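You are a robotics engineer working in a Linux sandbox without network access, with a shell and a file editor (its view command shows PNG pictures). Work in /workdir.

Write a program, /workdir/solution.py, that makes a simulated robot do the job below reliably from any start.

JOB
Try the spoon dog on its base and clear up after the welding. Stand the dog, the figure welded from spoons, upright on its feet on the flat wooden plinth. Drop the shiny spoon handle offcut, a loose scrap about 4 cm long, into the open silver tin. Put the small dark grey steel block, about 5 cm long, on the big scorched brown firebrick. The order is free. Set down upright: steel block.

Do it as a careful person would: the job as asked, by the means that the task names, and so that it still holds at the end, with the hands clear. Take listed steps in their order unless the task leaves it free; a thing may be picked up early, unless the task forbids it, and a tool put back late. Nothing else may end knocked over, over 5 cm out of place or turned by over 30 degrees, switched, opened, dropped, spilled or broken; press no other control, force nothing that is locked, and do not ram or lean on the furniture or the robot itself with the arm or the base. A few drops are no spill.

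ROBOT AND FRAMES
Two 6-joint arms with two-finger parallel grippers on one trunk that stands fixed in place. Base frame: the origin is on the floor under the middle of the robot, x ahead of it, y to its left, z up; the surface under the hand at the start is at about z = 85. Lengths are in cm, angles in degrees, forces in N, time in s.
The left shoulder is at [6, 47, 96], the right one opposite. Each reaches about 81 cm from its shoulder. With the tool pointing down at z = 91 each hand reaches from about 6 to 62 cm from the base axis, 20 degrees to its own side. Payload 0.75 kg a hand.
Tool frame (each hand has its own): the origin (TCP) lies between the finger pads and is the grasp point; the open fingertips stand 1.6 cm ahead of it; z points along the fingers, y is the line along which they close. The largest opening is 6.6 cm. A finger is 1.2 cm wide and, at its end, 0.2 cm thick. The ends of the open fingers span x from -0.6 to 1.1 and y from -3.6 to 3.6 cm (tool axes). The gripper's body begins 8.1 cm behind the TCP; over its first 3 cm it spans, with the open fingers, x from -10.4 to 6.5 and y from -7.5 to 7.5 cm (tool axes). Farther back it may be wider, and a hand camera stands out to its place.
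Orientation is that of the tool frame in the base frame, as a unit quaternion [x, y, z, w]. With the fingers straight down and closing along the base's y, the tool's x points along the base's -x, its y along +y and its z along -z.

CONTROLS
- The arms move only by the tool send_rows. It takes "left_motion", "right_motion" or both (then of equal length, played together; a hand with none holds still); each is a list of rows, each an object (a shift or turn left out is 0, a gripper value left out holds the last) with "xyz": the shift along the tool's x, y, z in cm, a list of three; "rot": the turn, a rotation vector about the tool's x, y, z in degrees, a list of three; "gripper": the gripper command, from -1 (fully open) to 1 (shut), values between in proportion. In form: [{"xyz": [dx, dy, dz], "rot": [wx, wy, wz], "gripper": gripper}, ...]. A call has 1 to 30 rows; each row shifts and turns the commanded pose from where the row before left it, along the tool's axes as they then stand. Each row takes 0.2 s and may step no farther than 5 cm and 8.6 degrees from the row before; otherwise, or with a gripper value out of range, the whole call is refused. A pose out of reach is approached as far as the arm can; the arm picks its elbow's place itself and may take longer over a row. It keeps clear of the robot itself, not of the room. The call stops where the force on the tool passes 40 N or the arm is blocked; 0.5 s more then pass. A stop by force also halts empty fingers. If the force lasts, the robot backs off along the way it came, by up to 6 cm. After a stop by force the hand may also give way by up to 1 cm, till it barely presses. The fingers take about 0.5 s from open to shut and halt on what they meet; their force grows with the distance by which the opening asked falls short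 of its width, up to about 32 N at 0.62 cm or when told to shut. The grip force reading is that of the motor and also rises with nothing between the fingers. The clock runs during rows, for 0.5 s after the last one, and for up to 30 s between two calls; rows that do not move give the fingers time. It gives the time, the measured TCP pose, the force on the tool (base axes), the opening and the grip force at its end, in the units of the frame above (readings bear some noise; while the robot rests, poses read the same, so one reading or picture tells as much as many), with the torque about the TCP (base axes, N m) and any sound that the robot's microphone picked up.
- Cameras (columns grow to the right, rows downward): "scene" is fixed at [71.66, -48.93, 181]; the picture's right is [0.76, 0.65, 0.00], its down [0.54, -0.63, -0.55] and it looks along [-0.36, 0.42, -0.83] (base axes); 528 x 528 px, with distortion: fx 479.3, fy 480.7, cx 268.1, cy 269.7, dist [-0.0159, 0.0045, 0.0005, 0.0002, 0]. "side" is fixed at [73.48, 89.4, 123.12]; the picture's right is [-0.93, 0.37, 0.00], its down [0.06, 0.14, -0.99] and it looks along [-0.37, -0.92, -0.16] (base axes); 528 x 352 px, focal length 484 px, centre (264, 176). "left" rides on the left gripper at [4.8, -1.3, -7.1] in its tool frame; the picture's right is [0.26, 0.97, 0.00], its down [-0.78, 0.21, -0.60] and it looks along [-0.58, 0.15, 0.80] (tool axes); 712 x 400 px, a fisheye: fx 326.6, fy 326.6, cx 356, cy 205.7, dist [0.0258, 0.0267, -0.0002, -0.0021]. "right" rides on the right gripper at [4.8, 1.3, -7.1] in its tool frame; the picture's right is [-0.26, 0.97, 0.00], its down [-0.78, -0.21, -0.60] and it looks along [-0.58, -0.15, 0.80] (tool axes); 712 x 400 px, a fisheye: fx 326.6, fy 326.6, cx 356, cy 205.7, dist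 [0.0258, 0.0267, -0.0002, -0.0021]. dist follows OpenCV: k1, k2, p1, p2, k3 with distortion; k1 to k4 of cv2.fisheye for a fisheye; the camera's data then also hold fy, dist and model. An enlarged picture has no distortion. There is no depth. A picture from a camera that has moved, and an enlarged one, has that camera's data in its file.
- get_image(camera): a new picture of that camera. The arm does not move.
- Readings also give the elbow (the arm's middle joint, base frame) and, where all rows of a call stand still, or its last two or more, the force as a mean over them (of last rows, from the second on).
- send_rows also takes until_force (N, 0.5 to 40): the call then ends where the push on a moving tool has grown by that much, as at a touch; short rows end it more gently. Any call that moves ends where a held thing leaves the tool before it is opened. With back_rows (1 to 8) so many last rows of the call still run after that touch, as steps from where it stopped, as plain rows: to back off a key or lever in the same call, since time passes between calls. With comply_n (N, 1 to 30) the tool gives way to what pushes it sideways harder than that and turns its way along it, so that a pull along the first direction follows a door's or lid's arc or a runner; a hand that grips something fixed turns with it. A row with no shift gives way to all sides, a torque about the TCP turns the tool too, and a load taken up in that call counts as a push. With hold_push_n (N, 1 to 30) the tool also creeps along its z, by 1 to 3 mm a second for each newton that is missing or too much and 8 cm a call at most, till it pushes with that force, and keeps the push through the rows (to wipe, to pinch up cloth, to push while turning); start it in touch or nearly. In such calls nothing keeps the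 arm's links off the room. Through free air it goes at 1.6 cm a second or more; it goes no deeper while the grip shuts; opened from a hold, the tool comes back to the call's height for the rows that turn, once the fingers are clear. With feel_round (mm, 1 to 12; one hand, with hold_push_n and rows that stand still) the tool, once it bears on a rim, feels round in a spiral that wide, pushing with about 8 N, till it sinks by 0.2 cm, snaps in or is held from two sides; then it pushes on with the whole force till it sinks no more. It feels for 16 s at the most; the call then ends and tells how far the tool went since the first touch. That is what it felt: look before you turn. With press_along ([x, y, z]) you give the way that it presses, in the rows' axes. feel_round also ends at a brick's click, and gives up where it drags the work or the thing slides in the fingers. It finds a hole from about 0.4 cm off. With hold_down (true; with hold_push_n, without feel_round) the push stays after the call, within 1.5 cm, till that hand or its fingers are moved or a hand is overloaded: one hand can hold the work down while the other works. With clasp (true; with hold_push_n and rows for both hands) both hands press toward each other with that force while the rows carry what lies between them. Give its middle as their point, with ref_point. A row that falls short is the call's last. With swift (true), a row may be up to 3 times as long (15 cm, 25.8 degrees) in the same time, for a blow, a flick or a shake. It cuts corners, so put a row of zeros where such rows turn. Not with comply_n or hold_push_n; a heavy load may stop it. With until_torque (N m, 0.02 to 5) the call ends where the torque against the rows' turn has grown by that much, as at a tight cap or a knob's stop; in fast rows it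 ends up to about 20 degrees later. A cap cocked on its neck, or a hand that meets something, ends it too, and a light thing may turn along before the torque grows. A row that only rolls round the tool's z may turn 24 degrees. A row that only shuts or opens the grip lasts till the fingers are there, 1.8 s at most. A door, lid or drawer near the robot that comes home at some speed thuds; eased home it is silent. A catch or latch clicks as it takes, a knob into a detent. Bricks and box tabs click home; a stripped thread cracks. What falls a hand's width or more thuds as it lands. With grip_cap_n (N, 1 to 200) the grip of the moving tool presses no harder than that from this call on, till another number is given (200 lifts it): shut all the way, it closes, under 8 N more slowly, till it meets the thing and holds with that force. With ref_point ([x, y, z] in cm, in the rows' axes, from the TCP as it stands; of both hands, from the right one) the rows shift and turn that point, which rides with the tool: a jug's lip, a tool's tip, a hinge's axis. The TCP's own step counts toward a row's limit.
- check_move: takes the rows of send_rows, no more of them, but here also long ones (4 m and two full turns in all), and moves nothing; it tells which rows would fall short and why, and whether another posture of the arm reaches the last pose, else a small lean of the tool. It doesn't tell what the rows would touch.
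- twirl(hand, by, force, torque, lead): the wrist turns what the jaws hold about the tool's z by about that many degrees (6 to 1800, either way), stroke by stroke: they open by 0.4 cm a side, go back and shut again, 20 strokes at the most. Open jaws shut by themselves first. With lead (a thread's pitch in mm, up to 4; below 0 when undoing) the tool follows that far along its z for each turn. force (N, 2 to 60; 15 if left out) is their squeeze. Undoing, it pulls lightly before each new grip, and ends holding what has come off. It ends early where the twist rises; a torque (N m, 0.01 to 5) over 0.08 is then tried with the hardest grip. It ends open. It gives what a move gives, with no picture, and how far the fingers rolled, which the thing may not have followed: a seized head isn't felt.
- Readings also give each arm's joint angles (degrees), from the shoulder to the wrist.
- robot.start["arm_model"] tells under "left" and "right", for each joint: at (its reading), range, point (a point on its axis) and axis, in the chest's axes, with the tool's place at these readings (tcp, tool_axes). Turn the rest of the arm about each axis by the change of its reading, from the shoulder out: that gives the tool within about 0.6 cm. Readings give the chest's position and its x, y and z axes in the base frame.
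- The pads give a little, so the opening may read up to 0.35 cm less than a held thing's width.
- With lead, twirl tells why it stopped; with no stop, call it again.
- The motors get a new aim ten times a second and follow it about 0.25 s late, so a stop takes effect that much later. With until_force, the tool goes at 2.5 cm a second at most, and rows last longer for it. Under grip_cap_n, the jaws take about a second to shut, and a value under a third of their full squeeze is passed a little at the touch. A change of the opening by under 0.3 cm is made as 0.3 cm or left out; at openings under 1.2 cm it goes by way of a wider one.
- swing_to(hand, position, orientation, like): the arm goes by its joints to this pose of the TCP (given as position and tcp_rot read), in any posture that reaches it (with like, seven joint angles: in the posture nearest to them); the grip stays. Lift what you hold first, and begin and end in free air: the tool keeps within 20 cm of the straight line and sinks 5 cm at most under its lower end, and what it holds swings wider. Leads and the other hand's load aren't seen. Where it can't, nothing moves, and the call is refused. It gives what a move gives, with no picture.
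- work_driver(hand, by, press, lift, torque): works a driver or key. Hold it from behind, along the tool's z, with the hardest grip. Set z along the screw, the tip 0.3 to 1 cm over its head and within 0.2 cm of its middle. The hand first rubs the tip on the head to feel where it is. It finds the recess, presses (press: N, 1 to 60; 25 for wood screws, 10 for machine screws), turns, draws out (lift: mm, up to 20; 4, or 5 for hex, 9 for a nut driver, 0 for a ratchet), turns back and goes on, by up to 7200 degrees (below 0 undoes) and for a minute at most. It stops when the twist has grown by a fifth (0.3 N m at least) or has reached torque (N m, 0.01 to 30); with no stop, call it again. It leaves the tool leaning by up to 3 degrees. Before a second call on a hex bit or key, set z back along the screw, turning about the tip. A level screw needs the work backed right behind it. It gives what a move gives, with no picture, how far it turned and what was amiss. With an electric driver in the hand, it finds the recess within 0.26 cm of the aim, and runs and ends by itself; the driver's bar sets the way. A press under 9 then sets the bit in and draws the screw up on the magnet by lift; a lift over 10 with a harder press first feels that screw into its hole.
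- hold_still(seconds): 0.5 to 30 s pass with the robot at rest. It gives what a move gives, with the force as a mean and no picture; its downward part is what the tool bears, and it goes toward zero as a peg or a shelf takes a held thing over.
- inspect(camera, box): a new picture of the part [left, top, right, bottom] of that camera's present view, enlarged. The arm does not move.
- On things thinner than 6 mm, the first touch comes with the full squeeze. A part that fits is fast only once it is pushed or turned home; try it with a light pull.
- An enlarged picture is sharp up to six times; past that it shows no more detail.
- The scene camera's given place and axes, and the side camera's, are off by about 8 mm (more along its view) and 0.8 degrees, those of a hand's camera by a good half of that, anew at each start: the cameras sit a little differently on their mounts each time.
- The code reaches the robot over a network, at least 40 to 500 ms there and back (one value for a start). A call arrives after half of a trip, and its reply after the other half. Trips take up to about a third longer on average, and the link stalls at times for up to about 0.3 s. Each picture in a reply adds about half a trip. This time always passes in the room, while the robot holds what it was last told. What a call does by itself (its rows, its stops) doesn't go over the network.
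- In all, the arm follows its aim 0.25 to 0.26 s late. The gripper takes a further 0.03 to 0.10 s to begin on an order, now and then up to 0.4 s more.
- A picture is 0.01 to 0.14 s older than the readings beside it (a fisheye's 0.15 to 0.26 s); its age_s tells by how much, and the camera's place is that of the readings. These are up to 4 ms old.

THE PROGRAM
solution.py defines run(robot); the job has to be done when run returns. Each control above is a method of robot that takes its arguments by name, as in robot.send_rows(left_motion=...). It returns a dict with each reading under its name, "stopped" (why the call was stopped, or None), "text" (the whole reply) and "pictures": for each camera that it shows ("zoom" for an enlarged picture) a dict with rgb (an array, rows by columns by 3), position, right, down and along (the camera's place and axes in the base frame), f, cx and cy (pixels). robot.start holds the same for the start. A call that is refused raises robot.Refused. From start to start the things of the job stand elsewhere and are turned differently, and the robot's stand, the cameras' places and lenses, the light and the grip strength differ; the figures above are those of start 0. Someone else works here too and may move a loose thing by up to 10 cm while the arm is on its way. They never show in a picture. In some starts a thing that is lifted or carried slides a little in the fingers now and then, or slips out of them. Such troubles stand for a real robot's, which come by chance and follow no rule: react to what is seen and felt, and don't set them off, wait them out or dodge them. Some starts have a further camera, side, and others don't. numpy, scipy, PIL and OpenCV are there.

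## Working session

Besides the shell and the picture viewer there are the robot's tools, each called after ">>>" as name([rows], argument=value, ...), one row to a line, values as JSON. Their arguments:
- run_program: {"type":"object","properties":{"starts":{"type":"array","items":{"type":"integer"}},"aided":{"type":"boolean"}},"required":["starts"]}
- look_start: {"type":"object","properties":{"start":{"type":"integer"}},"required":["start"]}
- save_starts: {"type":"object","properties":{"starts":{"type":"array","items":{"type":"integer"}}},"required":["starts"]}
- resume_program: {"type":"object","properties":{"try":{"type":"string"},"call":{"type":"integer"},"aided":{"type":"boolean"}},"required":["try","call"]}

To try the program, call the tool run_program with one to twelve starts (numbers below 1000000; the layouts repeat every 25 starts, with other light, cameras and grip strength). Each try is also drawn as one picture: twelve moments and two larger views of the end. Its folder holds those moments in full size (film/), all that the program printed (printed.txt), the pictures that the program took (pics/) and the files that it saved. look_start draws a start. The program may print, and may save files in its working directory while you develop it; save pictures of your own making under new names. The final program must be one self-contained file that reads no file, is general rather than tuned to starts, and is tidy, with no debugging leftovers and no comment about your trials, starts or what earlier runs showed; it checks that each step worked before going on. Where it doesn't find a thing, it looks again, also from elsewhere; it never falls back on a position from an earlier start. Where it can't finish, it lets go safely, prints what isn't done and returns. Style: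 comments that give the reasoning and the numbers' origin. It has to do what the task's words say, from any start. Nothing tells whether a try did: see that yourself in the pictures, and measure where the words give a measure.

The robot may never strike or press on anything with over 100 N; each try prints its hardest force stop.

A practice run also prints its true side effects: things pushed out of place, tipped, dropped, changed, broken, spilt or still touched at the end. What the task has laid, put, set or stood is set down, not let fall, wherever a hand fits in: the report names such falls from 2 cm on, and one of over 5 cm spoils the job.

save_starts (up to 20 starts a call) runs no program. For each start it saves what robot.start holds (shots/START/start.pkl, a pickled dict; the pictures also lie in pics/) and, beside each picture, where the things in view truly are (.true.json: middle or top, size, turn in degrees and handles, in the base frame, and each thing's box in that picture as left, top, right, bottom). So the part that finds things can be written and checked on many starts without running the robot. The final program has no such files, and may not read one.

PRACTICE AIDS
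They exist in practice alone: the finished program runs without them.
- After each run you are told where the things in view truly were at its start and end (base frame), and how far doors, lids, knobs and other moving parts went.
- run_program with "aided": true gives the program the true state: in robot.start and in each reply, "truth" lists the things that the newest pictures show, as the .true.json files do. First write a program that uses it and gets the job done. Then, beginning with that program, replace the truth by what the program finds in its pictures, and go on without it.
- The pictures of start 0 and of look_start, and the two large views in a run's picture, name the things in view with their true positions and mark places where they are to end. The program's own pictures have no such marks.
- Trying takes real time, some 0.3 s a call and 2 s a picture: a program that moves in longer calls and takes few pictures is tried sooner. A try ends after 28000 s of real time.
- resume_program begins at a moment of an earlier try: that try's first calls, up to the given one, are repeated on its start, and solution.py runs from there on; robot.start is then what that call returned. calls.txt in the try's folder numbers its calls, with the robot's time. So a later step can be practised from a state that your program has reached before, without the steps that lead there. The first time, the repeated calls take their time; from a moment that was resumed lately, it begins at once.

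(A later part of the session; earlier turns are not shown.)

>>> run_program(starts=[1024,1025,1026,1027,1028,1029,1030,1031,1032,1033,1034,1035], aided=false)

```text
start 1024: the program ran to its end; ended at 210 s after 97 calls; force stops 0; side effects: none; picture: runs/052_start1024/film.png
truly, at the start (base frame, cm): spoon dog middle [43.6, 2.8, 96.2], turned -152.0 degrees; wooden plinth middle [38.5, -19.1, 88.2], turned 175.0 degrees; spoon handle offcut middle [30.4, 24.5, 87.5], turned -112.0 degrees; quench tin middle [70.0, 10.8, 90.7], turned -154.0 degrees; steel block middle [25.7, 8.5, 88.2], turned -90.0 degrees; scorched firebrick middle [41.9, 21.8, 88.5], turned -90.0 degrees; earth clamp lever middle [26.3, 35.0, 89.8], turned to -1.0 degrees (shut 0.0, open 22.0); welding plate middle [38.8, -0.3, 86.0], turned -90.0 degrees; earth clamp middle [26.3, 34.6, 86.2], turned -90.0 degrees; bent spoon leg middle [37.6, 44.5, 91.1], turned -110.0 degrees; bent spoon leg middle [32.9, 51.7, 91.1], turned -80.0 degrees; pliers middle [49.8, 41.1, 85.8], turned 90.0 degrees
truly, at the end (base frame, cm): spoon dog middle [39.6, -17.3, 98.7], turned -170.0 degrees; wooden plinth middle [38.5, -19.1, 88.2], turned 175.0 degrees; spoon handle offcut middle [68.5, 14.3, 85.9], turned -149.0 degrees; quench tin middle [70.0, 10.8, 90.7], turned -154.0 degrees; steel block middle [43.8, 22.6, 91.1], turned -60.0 degrees; scorched firebrick middle [41.9, 21.8, 88.5], turned -90.0 degrees; bent spoon leg middle [32.9, 51.7, 91.1], turned -80.0 degrees; earth clamp lever middle [26.3, 35.0, 89.8], turned to -1.0 degrees (shut 0.0, open 22.0); bent spoon leg middle [37.6, 44.5, 91.1], turned -110.0 degrees; earth clamp middle [26.3, 34.5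, 86.2], turned -90.0 degrees; lamp arm middle [51.0, -65.4, 120.1], turned to 0.0 degrees (shut 0.0, open 35.0); lamp head middle [23.8, -51.7, 149.3], turned to 0.0 degrees (shut 0.0, open 60.0); teaspoon middle [31.5, 66.0, 85.4], turned -90.0 degrees; teaspoon middle [39.9, 63.5, 85.4], turned -93.0 degrees; pliers middle [49.8, 41.1, 85.8], turned 90.0 degrees; teaspoon middle [44.7, 63.0, 85.4], turned -86.0 degrees
truly, parts that move: earth clamp lever turns from 0 (shut) to 22 (open) degrees: -1 at the start, -1 to -1 on the way, -1 at the end; spoon handle turns from 0 (shut) to 90 (open) degrees: 0 at the start, 0 to 0 on the way, 0 at the end; lamp arm turns from 0 (shut) to 35 (open) degrees: 0 at the start, 0 to 0 on the way, 0 at the end; lamp head turns from 0 (shut) to 60 (open) degrees: 0 at the start, 0 to 0 on the way, 0 at the end; lamp button slides from 0 (shut) to 4 (open) mm: -0 at the start, -0 to -0 on the way, -0 at the end; top bench drawer slides from 0 (shut) to 380 (open) mm: 0 at the start, 0 to 0 on the way, 0 at the end; tape hook slides from 0 (shut) to 70 (open) mm: -0 at the start, -0 to -0 on the way, -0 at the end
spoon dog to the plinth: done
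steel block to the firebrick: done
offcut to the tin: done

start 1025: the program ran to its end; ended at 440 s after 137 calls; force stops 0; side effects: steel block tipped; picture: runs/052_start1025/film.png
truly, at the start (base frame, cm): spoon dog middle [43.6, -12.2, 96.2], turned -152.0 degrees; wooden plinth middle [40.0, -33.6, 88.2], turned -172.0 degrees; spoon handle offcut middle [30.4, 9.5, 87.5], turned -112.0 degrees; quench tin middle [72.0, -18.6, 90.7], turned 3.0 degrees; steel block middle [25.6, -5.9, 88.2], turned -11.0 degrees; scorched firebrick middle [41.9, 6.8, 88.5], turned -90.0 degrees; bent spoon leg middle [32.9, 36.7, 91.1], turned -80.0 degrees; welding plate middle [38.8, -15.3, 86.0], turned -90.0 degrees; teaspoon middle [31.5, 51.0, 85.4], turned -90.0 degrees; teaspoon middle [39.9, 48.5, 85.4], turned -93.0 degrees; bent spoon leg middle [37.6, 29.5, 91.1], turned -110.0 degrees; teaspoon middle [44.6, 48.0, 85.4], turned -86.0 degrees; spoon handle middle [34.1, 62.5, 85.4], turned to 0.0 degrees (shut 0.0, open 90.0); spoon handle middle [39.2, 61.5, 85.4], turned to 0.0 degrees (shut 0.0, open 90.0); spoon handle middle [44.8, 61.5, 85.4], turned to 0.0 degrees (shut 0.0, open 90.0); earth clamp lever middle [26.3, 20.0, 89.8], turned to -1.0 degrees (shut 0.0, open 22.0)
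truly, at the end (base frame, cm): spoon dog middle [40.8, -33.2, 98.7], turned -171.0 degrees; wooden plinth middle [40.0, -33.6, 88.2], turned -172.0 degrees; spoon handle offcut middle [72.2, -22.0, 85.9], turned 1.0 degrees; quench tin middle [72.0, -18.6, 90.7], turned 3.0 degrees; steel block middle [44.1, 5.3, 90.9], turned 49.0 degrees; scorched firebrick middle [41.9, 6.8, 88.5], turned -90.0 degrees; bent spoon leg middle [32.9, 36.7, 91.1], turned -80.0 degrees; teaspoon middle [31.5, 51.0, 85.4], turned -90.0 degrees; teaspoon middle [39.9, 48.5, 85.4], turned -93.0 degrees; bent spoon leg middle [37.6, 29.5, 91.1], turned -110.0 degrees; spoon handle middle [34.1, 62.5, 85.4], turned to 0.0 degrees (shut 0.0, open 90.0); teaspoon middle [44.6, 48.0, 85.4], turned -86.0 degrees; earth clamp lever middle [26.3, 20.0, 89.8], turned to -1.0 degrees (shut 0.0, open 22.0); spoon handle middle [39.2, 61.5, 85.4], turned to 0.0 degrees (shut 0.0, open 90.0); earth clamp middle [26.3, 19.6, 86.2], turned -90.0 degrees; spoon handle middle [44.8, 61.5, 85.4], turned to 0.0 degrees (shut 0.0, open 90.0)
truly, parts that move: spoon handle turns from 0 (shut) to 90 (open) degrees: 0 at the start, 0 to 0 on the way, 0 at the end; spoon handle turns from 0 (shut) to 90 (open) degrees: 0 at the start, 0 to 0 on the way, 0 at the end; spoon handle turns from 0 (shut) to 90 (open) degrees: 0 at the start, 0 to 0 on the way, 0 at the end; earth clamp lever turns from 0 (shut) to 22 (open) degrees: -1 at the start, -1 to -1 on the way, -1 at the end; lamp head turns from 0 (shut) to 60 (open) degrees: 0 at the start, 0 to 0 on the way, 0 at the end; lamp arm turns from 0 (shut) to 35 (open) degrees: 0 at the start, 0 to 0 on the way, 0 at the end; spoon handle turns from 0 (shut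) to 90 (open) degrees: 0 at the start, 0 to 0 on the way, 0 at the end
the steel block is not where it was
the steel block is not where it should be
no hand can take the steel block to the firebrick
no hand can take the steel block to the firebrick
spoon dog to the plinth: done
steel block to the firebrick: NOT done
offcut to the tin: done

start 1026: the program ran to its end; ended at 262 s after 96 calls; force stops 0; side effects: none; picture: runs/052_start1026/film.png
truly, at the start (base frame, cm): spoon dog middle [48.6, 12.8, 96.2], turned -152.0 degrees; wooden plinth middle [43.1, -11.9, 88.2], turned 17.0 degrees; spoon handle offcut middle [35.4, 34.5, 87.5], turned -112.0 degrees; quench tin middle [72.6, 13.8, 90.7], turned -92.0 degrees; steel block middle [31.3, 9.8, 88.2], turned 129.0 degrees; scorched firebrick middle [46.9, 31.8, 88.5], turned -90.0 degrees; lamp arm middle [56.0, -55.4, 120.1], turned to 0.0 degrees (shut 0.0, open 35.0); lamp head middle [28.8, -41.7, 149.3], turned to 0.0 degrees (shut 0.0, open 60.0); earth clamp lever middle [31.3, 45.0, 89.8], turned to -1.0 degrees (shut 0.0, open 22.0); welding plate middle [43.8, 9.7, 86.0], turned -90.0 degrees; lamp button middle [53.6, -56.2, 86.6], slid to -0.0 (shut 0.0, open 0.4); earth clamp middle [31.3, 44.6, 86.2], turned -90.0 degrees
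truly, at the end (base frame, cm): spoon dog middle [43.8, -11.6, 98.7], turned -162.0 degrees; wooden plinth middle [43.1, -11.9, 88.2], turned 17.0 degrees; spoon handle offcut middle [72.0, 13.7, 85.9], turned 148.0 degrees; quench tin middle [72.6, 13.8, 90.7], turned -92.0 degrees; steel block middle [48.8, 32.5, 91.1], turned 164.0 degrees; scorched firebrick middle [46.9, 31.8, 88.5], turned -90.0 degrees; earth clamp lever middle [31.3, 45.0, 89.8], turned to -1.0 degrees (shut 0.0, open 22.0); earth clamp middle [31.3, 44.6, 86.2], turned -90.0 degrees; bent spoon leg middle [42.6, 54.5, 91.1], turned -110.0 degrees; bent spoon leg middle [37.9, 61.7, 91.1], turned -80.0 degrees; lamp arm middle [56.0, -55.4, 120.1], turned to 0.0 degrees (shut 0.0, open 35.0); lamp head middle [28.8, -41.7, 149.3], turned to 0.0 degrees (shut 0.0, open 60.0); lamp button middle [53.6, -56.2, 86.6], slid to -0.0 (shut 0.0, open 0.4); pliers middle [54.8, 51.1, 85.8], turned 90.0 degrees; teaspoon middle [36.5, 76.0, 85.4], turned -90.0 degrees; teaspoon middle [44.9, 73.5, 85.4], turned -93.0 degrees
truly, parts that move: lamp arm turns from 0 (shut) to 35 (open) degrees: 0 at the start, 0 to 0 on the way, 0 at the end; lamp head turns from 0 (shut) to 60 (open) degrees: 0 at the start, 0 to 0 on the way, 0 at the end; earth clamp lever turns from 0 (shut) to 22 (open) degrees: -1 at the start, -1 to -1 on the way, -1 at the end; lamp button slides from 0 (shut) to 4 (open) mm: -0 at the start, -0 to -0 on the way, -0 at the end; top bench drawer slides from 0 (shut) to 380 (open) mm: 0 at the start, 0 to 0 on the way, 0 at the end
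spoon dog to the plinth: done
steel block to the firebrick: done
offcut to the tin: done

start 1027: the program ran to its end; ended at 218 s after 95 calls; force stops 0; side effects: none; picture: runs/052_start1027/film.png
truly, at the start (base frame, cm): spoon dog middle [43.6, 7.8, 96.2], turned -152.0 degrees; wooden plinth middle [34.4, -16.0, 88.2], turned 1.0 degrees; spoon handle offcut middle [30.4, 29.5, 87.5], turned -112.0 degrees; quench tin middle [66.0, 7.4, 90.7], turned -114.0 degrees; steel block middle [25.7, 12.4, 88.2], turned -164.0 degrees; scorched firebrick middle [41.9, 26.8, 88.5], turned -90.0 degrees; lamp arm middle [51.0, -60.4, 120.1], turned to 0.0 degrees (shut 0.0, open 35.0); earth clamp lever middle [26.3, 40.0, 89.8], turned to -1.0 degrees (shut 0.0, open 22.0); earth clamp middle [26.3, 39.6, 86.2], turned -90.0 degrees; bent spoon leg middle [37.6, 49.5, 91.1], turned -110.0 degrees; lamp head middle [23.8, -46.7, 149.3], turned to 0.0 degrees (shut 0.0, open 60.0); lamp button middle [48.6, -61.2, 86.6], slid to -0.0 (shut 0.0, open 0.4); bent spoon leg middle [32.9, 56.7, 91.1], turned -80.0 degrees; welding plate middle [38.8, 4.7, 86.0], turned -90.0 degrees; pliers middle [49.8, 46.1, 85.8], turned 90.0 degrees; broken firebrick middle [59.9, 41.0, 86.5], turned -90.0 degrees
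truly, at the end (base frame, cm): spoon dog middle [34.9, -14.1, 98.7], turned -166.0 degrees; wooden plinth middle [34.4, -16.0, 88.2], turned 1.0 degrees; spoon handle offcut middle [66.0, 7.5, 85.9], turned 160.0 degrees; quench tin middle [66.0, 7.4, 90.7], turned -114.0 degrees; steel block middle [43.7, 27.4, 91.1], turned -135.0 degrees; scorched firebrick middle [41.9, 26.8, 88.5], turned -90.0 degrees; earth clamp lever middle [26.3, 40.0, 89.8], turned to -1.0 degrees (shut 0.0, open 22.0); bent spoon leg middle [37.6, 49.5, 91.1], turned -110.0 degrees; earth clamp middle [26.3, 39.6, 86.2], turned -90.0 degrees; lamp arm middle [51.0, -60.4, 120.1], turned to 0.0 degrees (shut 0.0, open 35.0); lamp head middle [23.8, -46.7, 149.3], turned to 0.0 degrees (shut 0.0, open 60.0); pliers middle [49.8, 46.1, 85.8], turned 90.0 degrees; lamp button middle [48.6, -61.2, 86.6], slid to -0.0 (shut 0.0, open 0.4)
truly, parts that move: lamp arm turns from 0 (shut) to 35 (open) degrees: 0 at the start, 0 to 0 on the way, 0 at the end; earth clamp lever turns from 0 (shut) to 22 (open) degrees: -1 at the start, -1 to -1 on the way, -1 at the end; lamp head turns from 0 (shut) to 60 (open) degrees: 0 at the start, 0 to 0 on the way, 0 at the end; lamp button slides from 0 (shut) to 4 (open) mm: -0 at the start, -0 to -0 on the way, -0 at the end; top bench drawer slides from 0 (shut) to 380 (open) mm: 0 at the start, 0 to 0 on the way, 0 at the end; tape hook slides from 0 (shut) to 70 (open) mm: -0 at the start, -0 to -0 on the way, -0 at the end
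spoon dog to the plinth: done
steel block to the firebrick: done
offcut to the tin: done

start 1028: the program ran to its end; ended at 292 s after 114 calls; force stops 0; side effects: none; picture: runs/052_start1028/film.png
truly, at the start (base frame, cm): spoon dog middle [43.6, -12.2, 96.2], turned -152.0 degrees; wooden plinth middle [34.2, -37.9, 88.2], turned -6.0 degrees; spoon handle offcut middle [30.4, 9.5, 87.5], turned -112.0 degrees; quench tin middle [71.5, -13.1, 90.7], turned -126.0 degrees; steel block middle [26.4, -16.0, 88.2], turned 42.0 degrees; scorched firebrick middle [41.9, 6.8, 88.5], turned -90.0 degrees; bent spoon leg middle [32.9, 36.7, 91.1], turned -80.0 degrees; teaspoon middle [31.5, 51.0, 85.4], turned -90.0 degrees; welding plate middle [38.8, -15.3, 86.0], turned -90.0 degrees; teaspoon middle [39.9, 48.5, 85.4], turned -93.0 degrees; bent spoon leg middle [37.6, 29.5, 91.1], turned -110.0 degrees; teaspoon middle [44.6, 48.0, 85.4], turned -86.0 degrees; spoon handle middle [34.1, 62.5, 85.4], turned to 0.0 degrees (shut 0.0, open 90.0); spoon handle middle [39.2, 61.5, 85.4], turned to 0.0 degrees (shut 0.0, open 90.0); spoon handle middle [44.8, 61.5, 85.4], turned to 0.0 degrees (shut 0.0, open 90.0); earth clamp lever middle [26.3, 20.0, 89.8], turned to -1.0 degrees (shut 0.0, open 22.0)
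truly, at the end (base frame, cm): spoon dog middle [35.2, -37.6, 98.7], turned 176.0 degrees; wooden plinth middle [34.2, -37.9, 88.2], turned -6.0 degrees; spoon handle offcut middle [68.5, -14.4, 85.9], turned 145.0 degrees; quench tin middle [71.5, -13.1, 90.7], turned -126.0 degrees; steel block middle [43.9, 7.4, 91.1], turned 91.0 degrees; scorched firebrick middle [41.9, 6.8, 88.5], turned -90.0 degrees; bent spoon leg middle [32.9, 36.7, 91.1], turned -80.0 degrees; teaspoon middle [31.5, 51.0, 85.4], turned -90.0 degrees; bent spoon leg middle [37.6, 29.5, 91.1], turned -110.0 degrees; teaspoon middle [39.9, 48.5, 85.4], turned -93.0 degrees; spoon handle middle [34.1, 62.5, 85.4], turned to 0.0 degrees (shut 0.0, open 90.0); earth clamp lever middle [26.3, 20.0, 89.8], turned to -1.0 degrees (shut 0.0, open 22.0); teaspoon middle [44.6, 48.0, 85.4], turned -86.0 degrees; spoon handle middle [39.2, 61.5, 85.4], turned to 0.0 degrees (shut 0.0, open 90.0); earth clamp middle [26.3, 19.6, 86.2], turned -90.0 degrees; spoon handle middle [44.8, 61.5, 85.4], turned to 0.0 degrees (shut 0.0, open 90.0)
truly, parts that move: spoon handle turns from 0 (shut) to 90 (open) degrees: 0 at the start, 0 to 0 on the way, 0 at the end; spoon handle turns from 0 (shut) to 90 (open) degrees: 0 at the start, 0 to 0 on the way, 0 at the end; spoon handle turns from 0 (shut) to 90 (open) degrees: 0 at the start, 0 to 0 on the way, 0 at the end; earth clamp lever turns from 0 (shut) to 22 (open) degrees: -1 at the start, -1.1 to -1 on the way, -1 at the end; lamp arm turns from 0 (shut) to 35 (open) degrees: 0 at the start, 0 to 0 on the way, 0 at the end; lamp head turns from 0 (shut) to 60 (open) degrees: 0 at the start, 0 to 0 on the way, 0 at the end; spoon handle turns from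 0 (shut) to 90 (open) degrees: 0 at the start, 0 to 0 on the way, 0 at the end; tape hook slides from 0 (shut) to 70 (open) mm: -0 at the start, -0 to -0 on the way, -0 at the end
spoon dog to the plinth: done
steel block to the firebrick: done
offcut to the tin: done

start 1029: the program ran to its end; ended at 216 s after 92 calls; force stops 0; side effects: none; picture: runs/052_start1029/film.png
truly, at the start (base frame, cm): spoon dog middle [43.6, 12.8, 96.2], turned -152.0 degrees; wooden plinth middle [38.0, -7.9, 88.2], turned -176.0 degrees; spoon handle offcut middle [30.4, 34.5, 87.5], turned -112.0 degrees; quench tin middle [71.6, 14.7, 90.7], turned 132.0 degrees; steel block middle [27.5, 18.1, 88.2], turned -8.0 degrees; scorched firebrick middle [41.9, 31.8, 88.5], turned -90.0 degrees; lamp arm middle [51.0, -55.4, 120.1], turned to 0.0 degrees (shut 0.0, open 35.0); earth clamp lever middle [26.3, 45.0, 89.8], turned to -1.0 degrees (shut 0.0, open 22.0); welding plate middle [38.8, 9.7, 86.0], turned -90.0 degrees; lamp head middle [23.8, -41.7, 149.3], turned to 0.0 degrees (shut 0.0, open 60.0); lamp button middle [48.6, -56.2, 86.6], slid to -0.0 (shut 0.0, open 0.4); earth clamp middle [26.3, 44.6, 86.2], turned -90.0 degrees; bent spoon leg middle [37.6, 54.5, 91.1], turned -110.0 degrees
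truly, at the end (base frame, cm): spoon dog middle [39.0, -5.9, 98.7], turned -161.0 degrees; wooden plinth middle [38.0, -7.9, 88.2], turned -176.0 degrees; spoon handle offcut middle [69.4, 16.2, 85.9], turned -84.0 degrees; quench tin middle [71.6, 14.7, 90.7], turned 132.0 degrees; steel block middle [44.0, 32.4, 91.1], turned 28.0 degrees; scorched firebrick middle [41.9, 31.8, 88.5], turned -90.0 degrees; earth clamp lever middle [26.3, 45.0, 89.8], turned to -1.0 degrees (shut 0.0, open 22.0); earth clamp middle [26.3, 44.6, 86.2], turned -90.0 degrees; lamp arm middle [51.0, -55.4, 120.1], turned to 0.0 degrees (shut 0.0, open 35.0); bent spoon leg middle [37.6, 54.5, 91.1], turned -110.0 degrees; lamp head middle [23.8, -41.7, 149.3], turned to 0.0 degrees (shut 0.0, open 60.0); lamp button middle [48.6, -56.2, 86.6], slid to -0.0 (shut 0.0, open 0.4); pliers middle [49.8, 51.1, 85.8], turned 90.0 degrees
truly, parts that move: lamp arm turns from 0 (shut) to 35 (open) degrees: 0 at the start, 0 to 0 on the way, 0 at the end; earth clamp lever turns from 0 (shut) to 22 (open) degrees: -1 at the start, -1 to -1 on the way, -1 at the end; lamp head turns from 0 (shut) to 60 (open) degrees: 0 at the start, 0 to 0 on the way, 0 at the end; lamp button slides from 0 (shut) to 4 (open) mm: -0 at the start, -0 to -0 on the way, -0 at the end; top bench drawer slides from 0 (shut) to 380 (open) mm: 0 at the start, 0 to 0 on the way, 0 at the end; tape hook slides from 0 (shut) to 70 (open) mm: -0 at the start, -0 to -0 on the way, -0 at the end
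spoon dog to the plinth: done
steel block to the firebrick: done
offcut to the tin: done

start 1030: the program ran to its end; ended at 238 s after 93 calls; force stops 0; side effects: none; picture: runs/052_start1030/film.png
truly, at the start (base frame, cm): spoon dog middle [43.6, 2.8, 96.2], turned -152.0 degrees; wooden plinth middle [39.5, -17.6, 88.2], turned 0.0 degrees; spoon handle offcut middle [30.4, 24.5, 87.5], turned -112.0 degrees; quench tin middle [69.3, 9.8, 90.7], turned -21.0 degrees; steel block middle [26.7, 6.3, 88.2], turned -174.0 degrees; scorched firebrick middle [41.9, 21.8, 88.5], turned -90.0 degrees; lamp arm middle [51.0, -65.4, 120.1], turned to 0.0 degrees (shut 0.0, open 35.0); earth clamp lever middle [26.3, 35.0, 89.8], turned to -1.0 degrees (shut 0.0, open 22.0); earth clamp middle [26.3, 34.6, 86.2], turned -90.0 degrees; lamp head middle [23.8, -51.7, 149.3], turned to 0.0 degrees (shut 0.0, open 60.0); bent spoon leg middle [37.6, 44.5, 91.1], turned -110.0 degrees; welding plate middle [38.8, -0.3, 86.0], turned -90.0 degrees; bent spoon leg middle [32.9, 51.7, 91.1], turned -80.0 degrees; pliers middle [49.8, 41.1, 85.8], turned 90.0 degrees; broken firebrick middle [59.9, 36.0, 86.5], turned -90.0 degrees
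truly, at the end (base frame, cm): spoon dog middle [40.3, -15.9, 98.7], turned -165.0 degrees; wooden plinth middle [39.5, -17.6, 88.2], turned 0.0 degrees; spoon handle offcut middle [67.7, 12.5, 85.9], turned -156.0 degrees; quench tin middle [69.3, 9.8, 90.7], turned -21.0 degrees; steel block middle [44.0, 22.0, 91.1], turned -151.0 degrees; scorched firebrick middle [41.9, 21.8, 88.5], turned -90.0 degrees; bent spoon leg middle [32.9, 51.7, 91.1], turned -80.0 degrees; earth clamp lever middle [26.3, 35.0, 89.8], turned to -1.0 degrees (shut 0.0, open 22.0); bent spoon leg middle [37.6, 44.5, 91.1], turned -110.0 degrees; earth clamp middle [26.3, 34.6, 86.2], turned -90.0 degrees; teaspoon middle [31.5, 66.0, 85.4], turned -90.0 degrees; lamp arm middle [51.0, -65.4, 120.1], turned to 0.0 degrees (shut 0.0, open 35.0); lamp head middle [23.8, -51.7, 149.3], turned to 0.0 degrees (shut 0.0, open 60.0); teaspoon middle [39.9, 63.5, 85.4], turned -93.0 degrees; teaspoon middle [44.6, 63.0, 85.4], turned -86.0 degrees; pliers middle [49.8, 41.1, 85.8], turned 90.0 degrees
truly, parts that move: lamp arm turns from 0 (shut) to 35 (open) degrees: 0 at the start, 0 to 0 on the way, 0 at the end; earth clamp lever turns from 0 (shut) to 22 (open) degrees: -1 at the start, -1 to -1 on the way, -1 at the end; lamp head turns from 0 (shut) to 60 (open) degrees: 0 at the start, 0 to 0 on the way, 0 at the end; spoon handle turns from 0 (shut) to 90 (open) degrees: 0 at the start, 0 to 0 on the way, 0 at the end; lamp button slides from 0 (shut) to 4 (open) mm: -0 at the start, -0 to -0 on the way, -0 at the end; top bench drawer slides from 0 (shut) to 380 (open) mm: 0 at the start, 0 to 0 on the way, 0 at the end; tape hook slides from 0 (shut) to 70 (open) mm: -0 at the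 start, -0 to -0 on the way, -0 at the end
spoon dog to the plinth: done
steel block to the firebrick: done
offcut to the tin: done

start 1031: the program ran to its end; ended at 224 s after 95 calls; force stops 0; side effects: none; picture: runs/052_start1031/film.png
truly, at the start (base frame, cm): spoon dog middle [43.6, 7.8, 96.2], turned -152.0 degrees; wooden plinth middle [35.9, -16.3, 88.2], turned -11.0 degrees; spoon handle offcut middle [30.4, 29.5, 87.5], turned -112.0 degrees; quench tin middle [67.8, 14.3, 90.7], turned -61.0 degrees; steel block middle [25.9, 6.5, 88.2], turned -135.0 degrees; scorched firebrick middle [41.9, 26.8, 88.5], turned -90.0 degrees; lamp arm middle [51.0, -60.4, 120.1], turned to 0.0 degrees (shut 0.0, open 35.0); earth clamp lever middle [26.3, 40.0, 89.8], turned to -1.0 degrees (shut 0.0, open 22.0); lamp head middle [23.8, -46.7, 149.3], turned to 0.0 degrees (shut 0.0, open 60.0); earth clamp middle [26.3, 39.6, 86.2], turned -90.0 degrees; welding plate middle [38.8, 4.7, 86.0], turned -90.0 degrees; lamp button middle [48.6, -61.2, 86.6], slid to -0.0 (shut 0.0, open 0.4); bent spoon leg middle [37.6, 49.5, 91.1], turned -110.0 degrees; bent spoon leg middle [32.9, 56.7, 91.1], turned -80.0 degrees; pliers middle [49.8, 46.1, 85.8], turned 90.0 degrees
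truly, at the end (base frame, cm): spoon dog middle [37.3, -14.3, 98.7], turned -177.0 degrees; wooden plinth middle [35.9, -16.3, 88.2], turned -11.0 degrees; spoon handle offcut middle [67.1, 15.2, 85.9], turned -154.0 degrees; quench tin middle [67.9, 14.3, 90.7], turned -61.0 degrees; steel block middle [43.8, 27.4, 91.1], turned -106.0 degrees; scorched firebrick middle [41.9, 26.8, 88.5], turned -90.0 degrees; earth clamp lever middle [26.3, 40.0, 89.8], turned to -1.0 degrees (shut 0.0, open 22.0); earth clamp middle [26.3, 39.6, 86.2], turned -90.0 degrees; bent spoon leg middle [32.9, 56.7, 91.1], turned -80.0 degrees; bent spoon leg middle [37.6, 49.5, 91.1], turned -110.0 degrees; lamp arm middle [51.0, -60.4, 120.1], turned to 0.0 degrees (shut 0.0, open 35.0); lamp head middle [23.8, -46.7, 149.3], turned to 0.0 degrees (shut 0.0, open 60.0); teaspoon middle [31.5, 71.0, 85.4], turned -90.0 degrees; lamp button middle [48.6, -61.2, 86.6], slid to -0.0 (shut 0.0, open 0.4); pliers middle [49.8, 46.1, 85.8], turned 90.0 degrees; teaspoon middle [39.9, 68.5, 85.4], turned -93.0 degrees
truly, parts that move: lamp arm turns from 0 (shut) to 35 (open) degrees: 0 at the start, 0 to 0 on the way, 0 at the end; earth clamp lever turns from 0 (shut) to 22 (open) degrees: -1 at the start, -1 to -1 on the way, -1 at the end; lamp head turns from 0 (shut) to 60 (open) degrees: 0 at the start, 0 to 0 on the way, 0 at the end; lamp button slides from 0 (shut) to 4 (open) mm: -0 at the start, -0 to -0 on the way, -0 at the end; top bench drawer slides from 0 (shut) to 380 (open) mm: 0 at the start, 0 to 0 on the way, 0 at the end; tape hook slides from 0 (shut) to 70 (open) mm: -0 at the start, -0 to -0 on the way, -0 at the end
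spoon dog to the plinth: done
steel block to the firebrick: done
offcut to the tin: done

start 1032: the program ran to its end; ended at 1741 s after 507 calls; force stops 17, the hardest at 59 N; side effects: none; picture: runs/052_start1032/film.png
truly, at the start (base frame, cm): spoon dog middle [48.6, 7.8, 96.2], turned -152.0 degrees; wooden plinth middle [47.0, -11.1, 88.2], turned -179.0 degrees; spoon handle offcut middle [35.4, 29.5, 87.5], turned -112.0 degrees; quench tin middle [69.9, 15.4, 90.7], turned 94.0 degrees; steel block middle [30.5, 5.1, 88.2], turned -173.0 degrees; scorched firebrick middle [46.9, 26.8, 88.5], turned -90.0 degrees; lamp arm middle [56.0, -60.4, 120.1], turned to 0.0 degrees (shut 0.0, open 35.0); earth clamp lever middle [31.3, 40.0, 89.8], turned to -1.0 degrees (shut 0.0, open 22.0); earth clamp middle [31.3, 39.6, 86.2], turned -90.0 degrees; welding plate middle [43.8, 4.7, 86.0], turned -90.0 degrees; lamp button middle [53.6, -61.2, 86.6], slid to -0.0 (shut 0.0, open 0.4); bent spoon leg middle [42.6, 49.5, 91.1], turned -110.0 degrees; bent spoon leg middle [37.9, 56.7, 91.1], turned -80.0 degrees
truly, at the end (base frame, cm): spoon dog middle [55.5, 9.9, 92.3], turned -148.0 degrees; wooden plinth middle [47.0, -11.1, 88.2], turned -179.0 degrees; spoon handle offcut middle [35.7, 29.4, 87.5], turned -116.0 degrees; quench tin middle [69.9, 15.4, 90.7], turned 94.0 degrees; steel block middle [30.5, 5.1, 88.2], turned -173.0 degrees; scorched firebrick middle [46.9, 26.9, 88.5], turned -90.0 degrees; earth clamp lever middle [31.3, 40.0, 89.8], turned to -1.0 degrees (shut 0.0, open 22.0); earth clamp middle [31.3, 39.5, 86.2], turned -90.0 degrees; bent spoon leg middle [37.9, 56.7, 91.1], turned -80.0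 degrees; bent spoon leg middle [42.6, 49.5, 91.1], turned -110.0 degrees; lamp arm middle [56.0, -60.4, 120.1], turned to 0.0 degrees (shut 0.0, open 35.0); teaspoon middle [36.5, 71.0, 85.4], turned -90.0 degrees; teaspoon middle [44.9, 68.5, 85.4], turned -93.0 degrees; pliers middle [54.8, 46.1, 85.8], turned 90.0 degrees; teaspoon middle [49.6, 68.0, 85.4], turned -86.0 degrees; lamp button middle [53.6, -61.2, 86.6], slid to -0.0 (shut 0.0, open 0.4)
truly, parts that move: lamp arm turns from 0 (shut) to 35 (open) degrees: 0 at the start, 0 to 0 on the way, 0 at the end; earth clamp lever turns from 0 (shut) to 22 (open) degrees: -1 at the start, -1.1 to -1 on the way, -1 at the end; lamp button slides from 0 (shut) to 4 (open) mm: -0 at the start, -0 to -0 on the way, -0 at the end; lamp head turns from 0 (shut) to 60 (open) degrees: 0 at the start, 0 to 0 on the way, 0 at the end; top bench drawer slides from 0 (shut) to 380 (open) mm: 0 at the start, 0 to 0 on the way, 0 at the end
the fingers closed past the spoon dog
the spoon dog is not where it should be
the fingers closed past the spoon dog
the fingers closed past the spoon dog
the fingers closed past the spoon dog
the fingers closed past the spoon dog
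the offcut is not where it should be
the offcut is not where it should be
the offcut is not where it should be
the hand was stopped near the offcut
the hand was stopped near the offcut
the offcut is not where it was
the hand was stopped near the steel block
the hand was stopped near the steel block
the hand was stopped near the steel block
the offcut is not where it was
the hand was stopped near the steel block
the hand was stopped near the steel block
the fingers closed past the spoon dog
the fingers closed past the spoon dog
the fingers closed past the spoon dog
the fingers closed past the spoon dog
no hand can take the spoon dog to the plinth
the offcut is not where it should be
the offcut is not where it was
the hand was stopped near the offcut
the hand was stopped near the offcut
the hand was stopped near the offcut
the hand was stopped near the offcut
the hand was stopped near the steel block
the hand was stopped near the steel block
the hand was stopped near the steel block
the hand was stopped near the steel block
the hand was stopped near the steel block
the hand was stopped near the steel block
spoon dog to the plinth: NOT done
steel block to the firebrick: NOT done
offcut to the tin: NOT done

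start 1033: the program ran to its end; ended at 219 s after 93 calls; force stops 0; side effects: none; picture: runs/052_start1033/film.png
truly, at the start (base frame, cm): spoon dog middle [43.6, -2.2, 96.2], turned -152.0 degrees; wooden plinth middle [41.0, -22.6, 88.2], turned 178.0 degrees; spoon handle offcut middle [30.4, 19.5, 87.5], turned -112.0 degrees; quench tin middle [66.0, -6.9, 90.7], turned -19.0 degrees; steel block middle [25.6, 3.8, 88.2], turned 96.0 degrees; scorched firebrick middle [41.9, 16.8, 88.5], turned -90.0 degrees; earth clamp lever middle [26.3, 30.0, 89.8], turned to -1.0 degrees (shut 0.0, open 22.0); welding plate middle [38.8, -5.3, 86.0], turned -90.0 degrees; earth clamp middle [26.3, 29.6, 86.2], turned -90.0 degrees; bent spoon leg middle [37.6, 39.5, 91.1], turned -110.0 degrees; bent spoon leg middle [32.9, 46.7, 91.1], turned -80.0 degrees; pliers middle [49.8, 36.1, 85.8], turned 90.0 degrees
truly, at the end (base frame, cm): spoon dog middle [40.3, -20.7, 98.7], turned -167.0 degrees; wooden plinth middle [41.0, -22.6, 88.2], turned 178.0 degrees; spoon handle offcut middle [65.8, -7.9, 85.9], turned 160.0 degrees; quench tin middle [65.9, -6.9, 90.7], turned -19.0 degrees; steel block middle [43.8, 17.7, 91.1], turned 119.0 degrees; scorched firebrick middle [41.9, 16.8, 88.5], turned -90.0 degrees; bent spoon leg middle [32.9, 46.7, 91.1], turned -80.0 degrees; earth clamp lever middle [26.3, 30.0, 89.8], turned to -1.0 degrees (shut 0.0, open 22.0); bent spoon leg middle [37.6, 39.5, 91.1], turned -110.0 degrees; earth clamp middle [26.3, 29.6, 86.2], turned -90.0 degrees; teaspoon middle [31.5, 61.0, 85.4], turned -90.0 degrees; teaspoon middle [39.9, 58.5, 85.4], turned -93.0 degrees; lamp arm middle [51.0, -70.4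, 120.1], turned to 0.0 degrees (shut 0.0, open 35.0); teaspoon middle [44.6, 58.0, 85.4], turned -86.0 degrees; spoon handle middle [34.1, 72.5, 85.4], turned to 0.0 degrees (shut 0.0, open 90.0); pliers middle [49.8, 36.1, 85.8], turned 90.0 degrees
truly, parts that move: earth clamp lever turns from 0 (shut) to 22 (open) degrees: -1 at the start, -1 to -1 on the way, -1 at the end; spoon handle turns from 0 (shut) to 90 (open) degrees: 0 at the start, 0 to 0 on the way, 0 at the end; lamp arm turns from 0 (shut) to 35 (open) degrees: 0 at the start, 0 to 0 on the way, 0 at the end; lamp head turns from 0 (shut) to 60 (open) degrees: 0 at the start, 0 to 0 on the way, 0 at the end; lamp button slides from 0 (shut) to 4 (open) mm: -0 at the start, -0 to -0 on the way, -0 at the end; top bench drawer slides from 0 (shut) to 380 (open) mm: 0 at the start, 0 to 0 on the way, 0 at the end; tape hook slides from 0 (shut) to 70 (open) mm: -0 at the start, -0 to -0 on the way, -0 at the end
spoon dog to the plinth: done
steel block to the firebrick: done
offcut to the tin: done

start 1034: the program ran to its end; ended at 226 s after 94 calls; force stops 0; side effects: none; picture: runs/052_start1034/film.png
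truly, at the start (base frame, cm): spoon dog middle [43.6, 12.8, 96.2], turned -152.0 degrees; wooden plinth middle [39.5, -8.3, 88.2], turned 166.0 degrees; spoon handle offcut middle [30.4, 34.5, 87.5], turned -112.0 degrees; quench tin middle [66.8, 12.7, 90.7], turned -82.0 degrees; steel block middle [25.5, 25.9, 88.2], turned 27.0 degrees; scorched firebrick middle [41.9, 31.8, 88.5], turned -90.0 degrees; lamp arm middle [51.0, -55.4, 120.1], turned to 0.0 degrees (shut 0.0, open 35.0); earth clamp lever middle [26.3, 45.0, 89.8], turned to -1.0 degrees (shut 0.0, open 22.0); earth clamp middle [26.3, 44.6, 86.2], turned -90.0 degrees; lamp button middle [48.6, -56.2, 86.6], slid to -0.0 (shut 0.0, open 0.4); bent spoon leg middle [37.6, 54.5, 91.1], turned -110.0 degrees; welding plate middle [38.8, 9.7, 86.0], turned -90.0 degrees; bent spoon leg middle [32.9, 61.7, 91.1], turned -80.0 degrees; pliers middle [49.8, 51.1, 85.8], turned 90.0 degrees
truly, at the end (base frame, cm): spoon dog middle [38.8, -5.0, 98.7], turned -167.0 degrees; wooden plinth middle [39.5, -8.3, 88.2], turned 166.0 degrees; spoon handle offcut middle [67.2, 13.4, 85.9], turned 29.0 degrees; quench tin middle [66.8, 12.7, 90.7], turned -82.0 degrees; steel block middle [43.7, 32.5, 91.1], turned 61.0 degrees; scorched firebrick middle [41.9, 31.8, 88.5], turned -90.0 degrees; earth clamp lever middle [26.3, 45.0, 89.8], turned to -1.0 degrees (shut 0.0, open 22.0); earth clamp middle [26.3, 44.6, 86.2], turned -90.0 degrees; lamp arm middle [51.0, -55.4, 120.1], turned to 0.0 degrees (shut 0.0, open 35.0); bent spoon leg middle [37.6, 54.5, 91.1], turned -110.0 degrees; bent spoon leg middle [32.9, 61.7, 91.1], turned -80.0 degrees; lamp button middle [48.6, -56.2, 86.6], slid to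 -0.0 (shut 0.0, open 0.4); pliers middle [49.8, 51.1, 85.8], turned 90.0 degrees; teaspoon middle [44.6, 73.0, 85.4], turned -86.0 degrees
truly, parts that move: lamp arm turns from 0 (shut) to 35 (open) degrees: 0 at the start, 0 to 0 on the way, 0 at the end; earth clamp lever turns from 0 (shut) to 22 (open) degrees: -1 at the start, -1 to -1 on the way, -1 at the end; lamp button slides from 0 (shut) to 4 (open) mm: -0 at the start, -0 to -0 on the way, -0 at the end; lamp head turns from 0 (shut) to 60 (open) degrees: 0 at the start, 0 to 0 on the way, 0 at the end; top bench drawer slides from 0 (shut) to 380 (open) mm: 0 at the start, 0 to 0 on the way, 0 at the end
spoon dog to the plinth: done
steel block to the firebrick: done
offcut to the tin: done

start 1035: the program ran to its end; ended at 237 s after 91 calls; force stops 0; side effects: none; picture: runs/052_start1035/film.png
truly, at the start (base frame, cm): spoon dog middle [43.6, 17.8, 96.2], turned -152.0 degrees; wooden plinth middle [38.5, -7.3, 88.2], turned -177.0 degrees; spoon handle offcut middle [30.4, 39.5, 87.5], turned -112.0 degrees; quench tin middle [74.1, 16.9, 90.7], turned 49.0 degrees; steel block middle [25.1, 24.5, 88.2], turned 163.0 degrees; scorched firebrick middle [41.9, 36.8, 88.5], turned -90.0 degrees; lamp arm middle [51.0, -50.4, 120.1], turned to 0.0 degrees (shut 0.0, open 35.0); earth clamp lever middle [26.3, 50.0, 89.8], turned to -1.0 degrees (shut 0.0, open 22.0); bent spoon leg middle [37.6, 59.5, 91.1], turned -110.0 degrees; earth clamp middle [26.3, 49.6, 86.2], turned -90.0 degrees; lamp button middle [48.6, -51.2, 86.6], slid to -0.0 (shut 0.0, open 0.4); bent spoon leg middle [32.9, 66.7, 91.1], turned -80.0 degrees; pliers middle [49.8, 56.1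, 85.8], turned 90.0 degrees; broken firebrick middle [59.9, 51.0, 86.5], turned -90.0 degrees; welding plate middle [38.8, 14.7, 86.0], turned -90.0 degrees
truly, at the end (base frame, cm): spoon dog middle [39.4, -5.3, 98.7], turned -161.0 degrees; wooden plinth middle [38.5, -7.3, 88.2], turned -177.0 degrees; spoon handle offcut middle [73.1, 18.1, 85.9], turned -78.0 degrees; quench tin middle [74.1, 16.9, 90.7], turned 49.0 degrees; steel block middle [43.8, 37.5, 91.1], turned -166.0 degrees; scorched firebrick middle [41.9, 36.8, 88.5], turned -90.0 degrees; earth clamp lever middle [26.3, 50.0, 89.8], turned to -1.0 degrees (shut 0.0, open 22.0); earth clamp middle [26.3, 49.6, 86.2], turned -90.0 degrees; lamp arm middle [51.0, -50.4, 120.1], turned to 0.0 degrees (shut 0.0, open 35.0); bent spoon leg middle [37.6, 59.5, 91.1], turned -110.0 degrees; bent spoon leg middle [32.9, 66.7, 91.1], turned -80.0 degrees; lamp button middle [48.6, -51.2, 86.6], slid to -0.0 (shut 0.0, open 0.4); pliers middle [49.8, 56.1, 85.8], turned 90.0 degrees
truly, parts that move: lamp arm turns from 0 (shut) to 35 (open) degrees: 0 at the start, 0 to 0 on the way, 0 at the end; earth clamp lever turns from 0 (shut) to 22 (open) degrees: -1 at the start, -1 to -1 on the way, -1 at the end; lamp button slides from 0 (shut) to 4 (open) mm: -0 at the start, -0 to -0 on the way, -0 at the end; lamp head turns from 0 (shut) to 60 (open) degrees: 0 at the start, 0 to 0 on the way, 0 at the end; top bench drawer slides from 0 (shut) to 380 (open) mm: 0 at the start, 0 to 0 on the way, 0 at the end; tape hook slides from 0 (shut) to 70 (open) mm: -0 at the start, -0 to -0 on the way, -0 at the end
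spoon dog to the plinth: done
steel block to the firebrick: done
offcut to the tin: done
```

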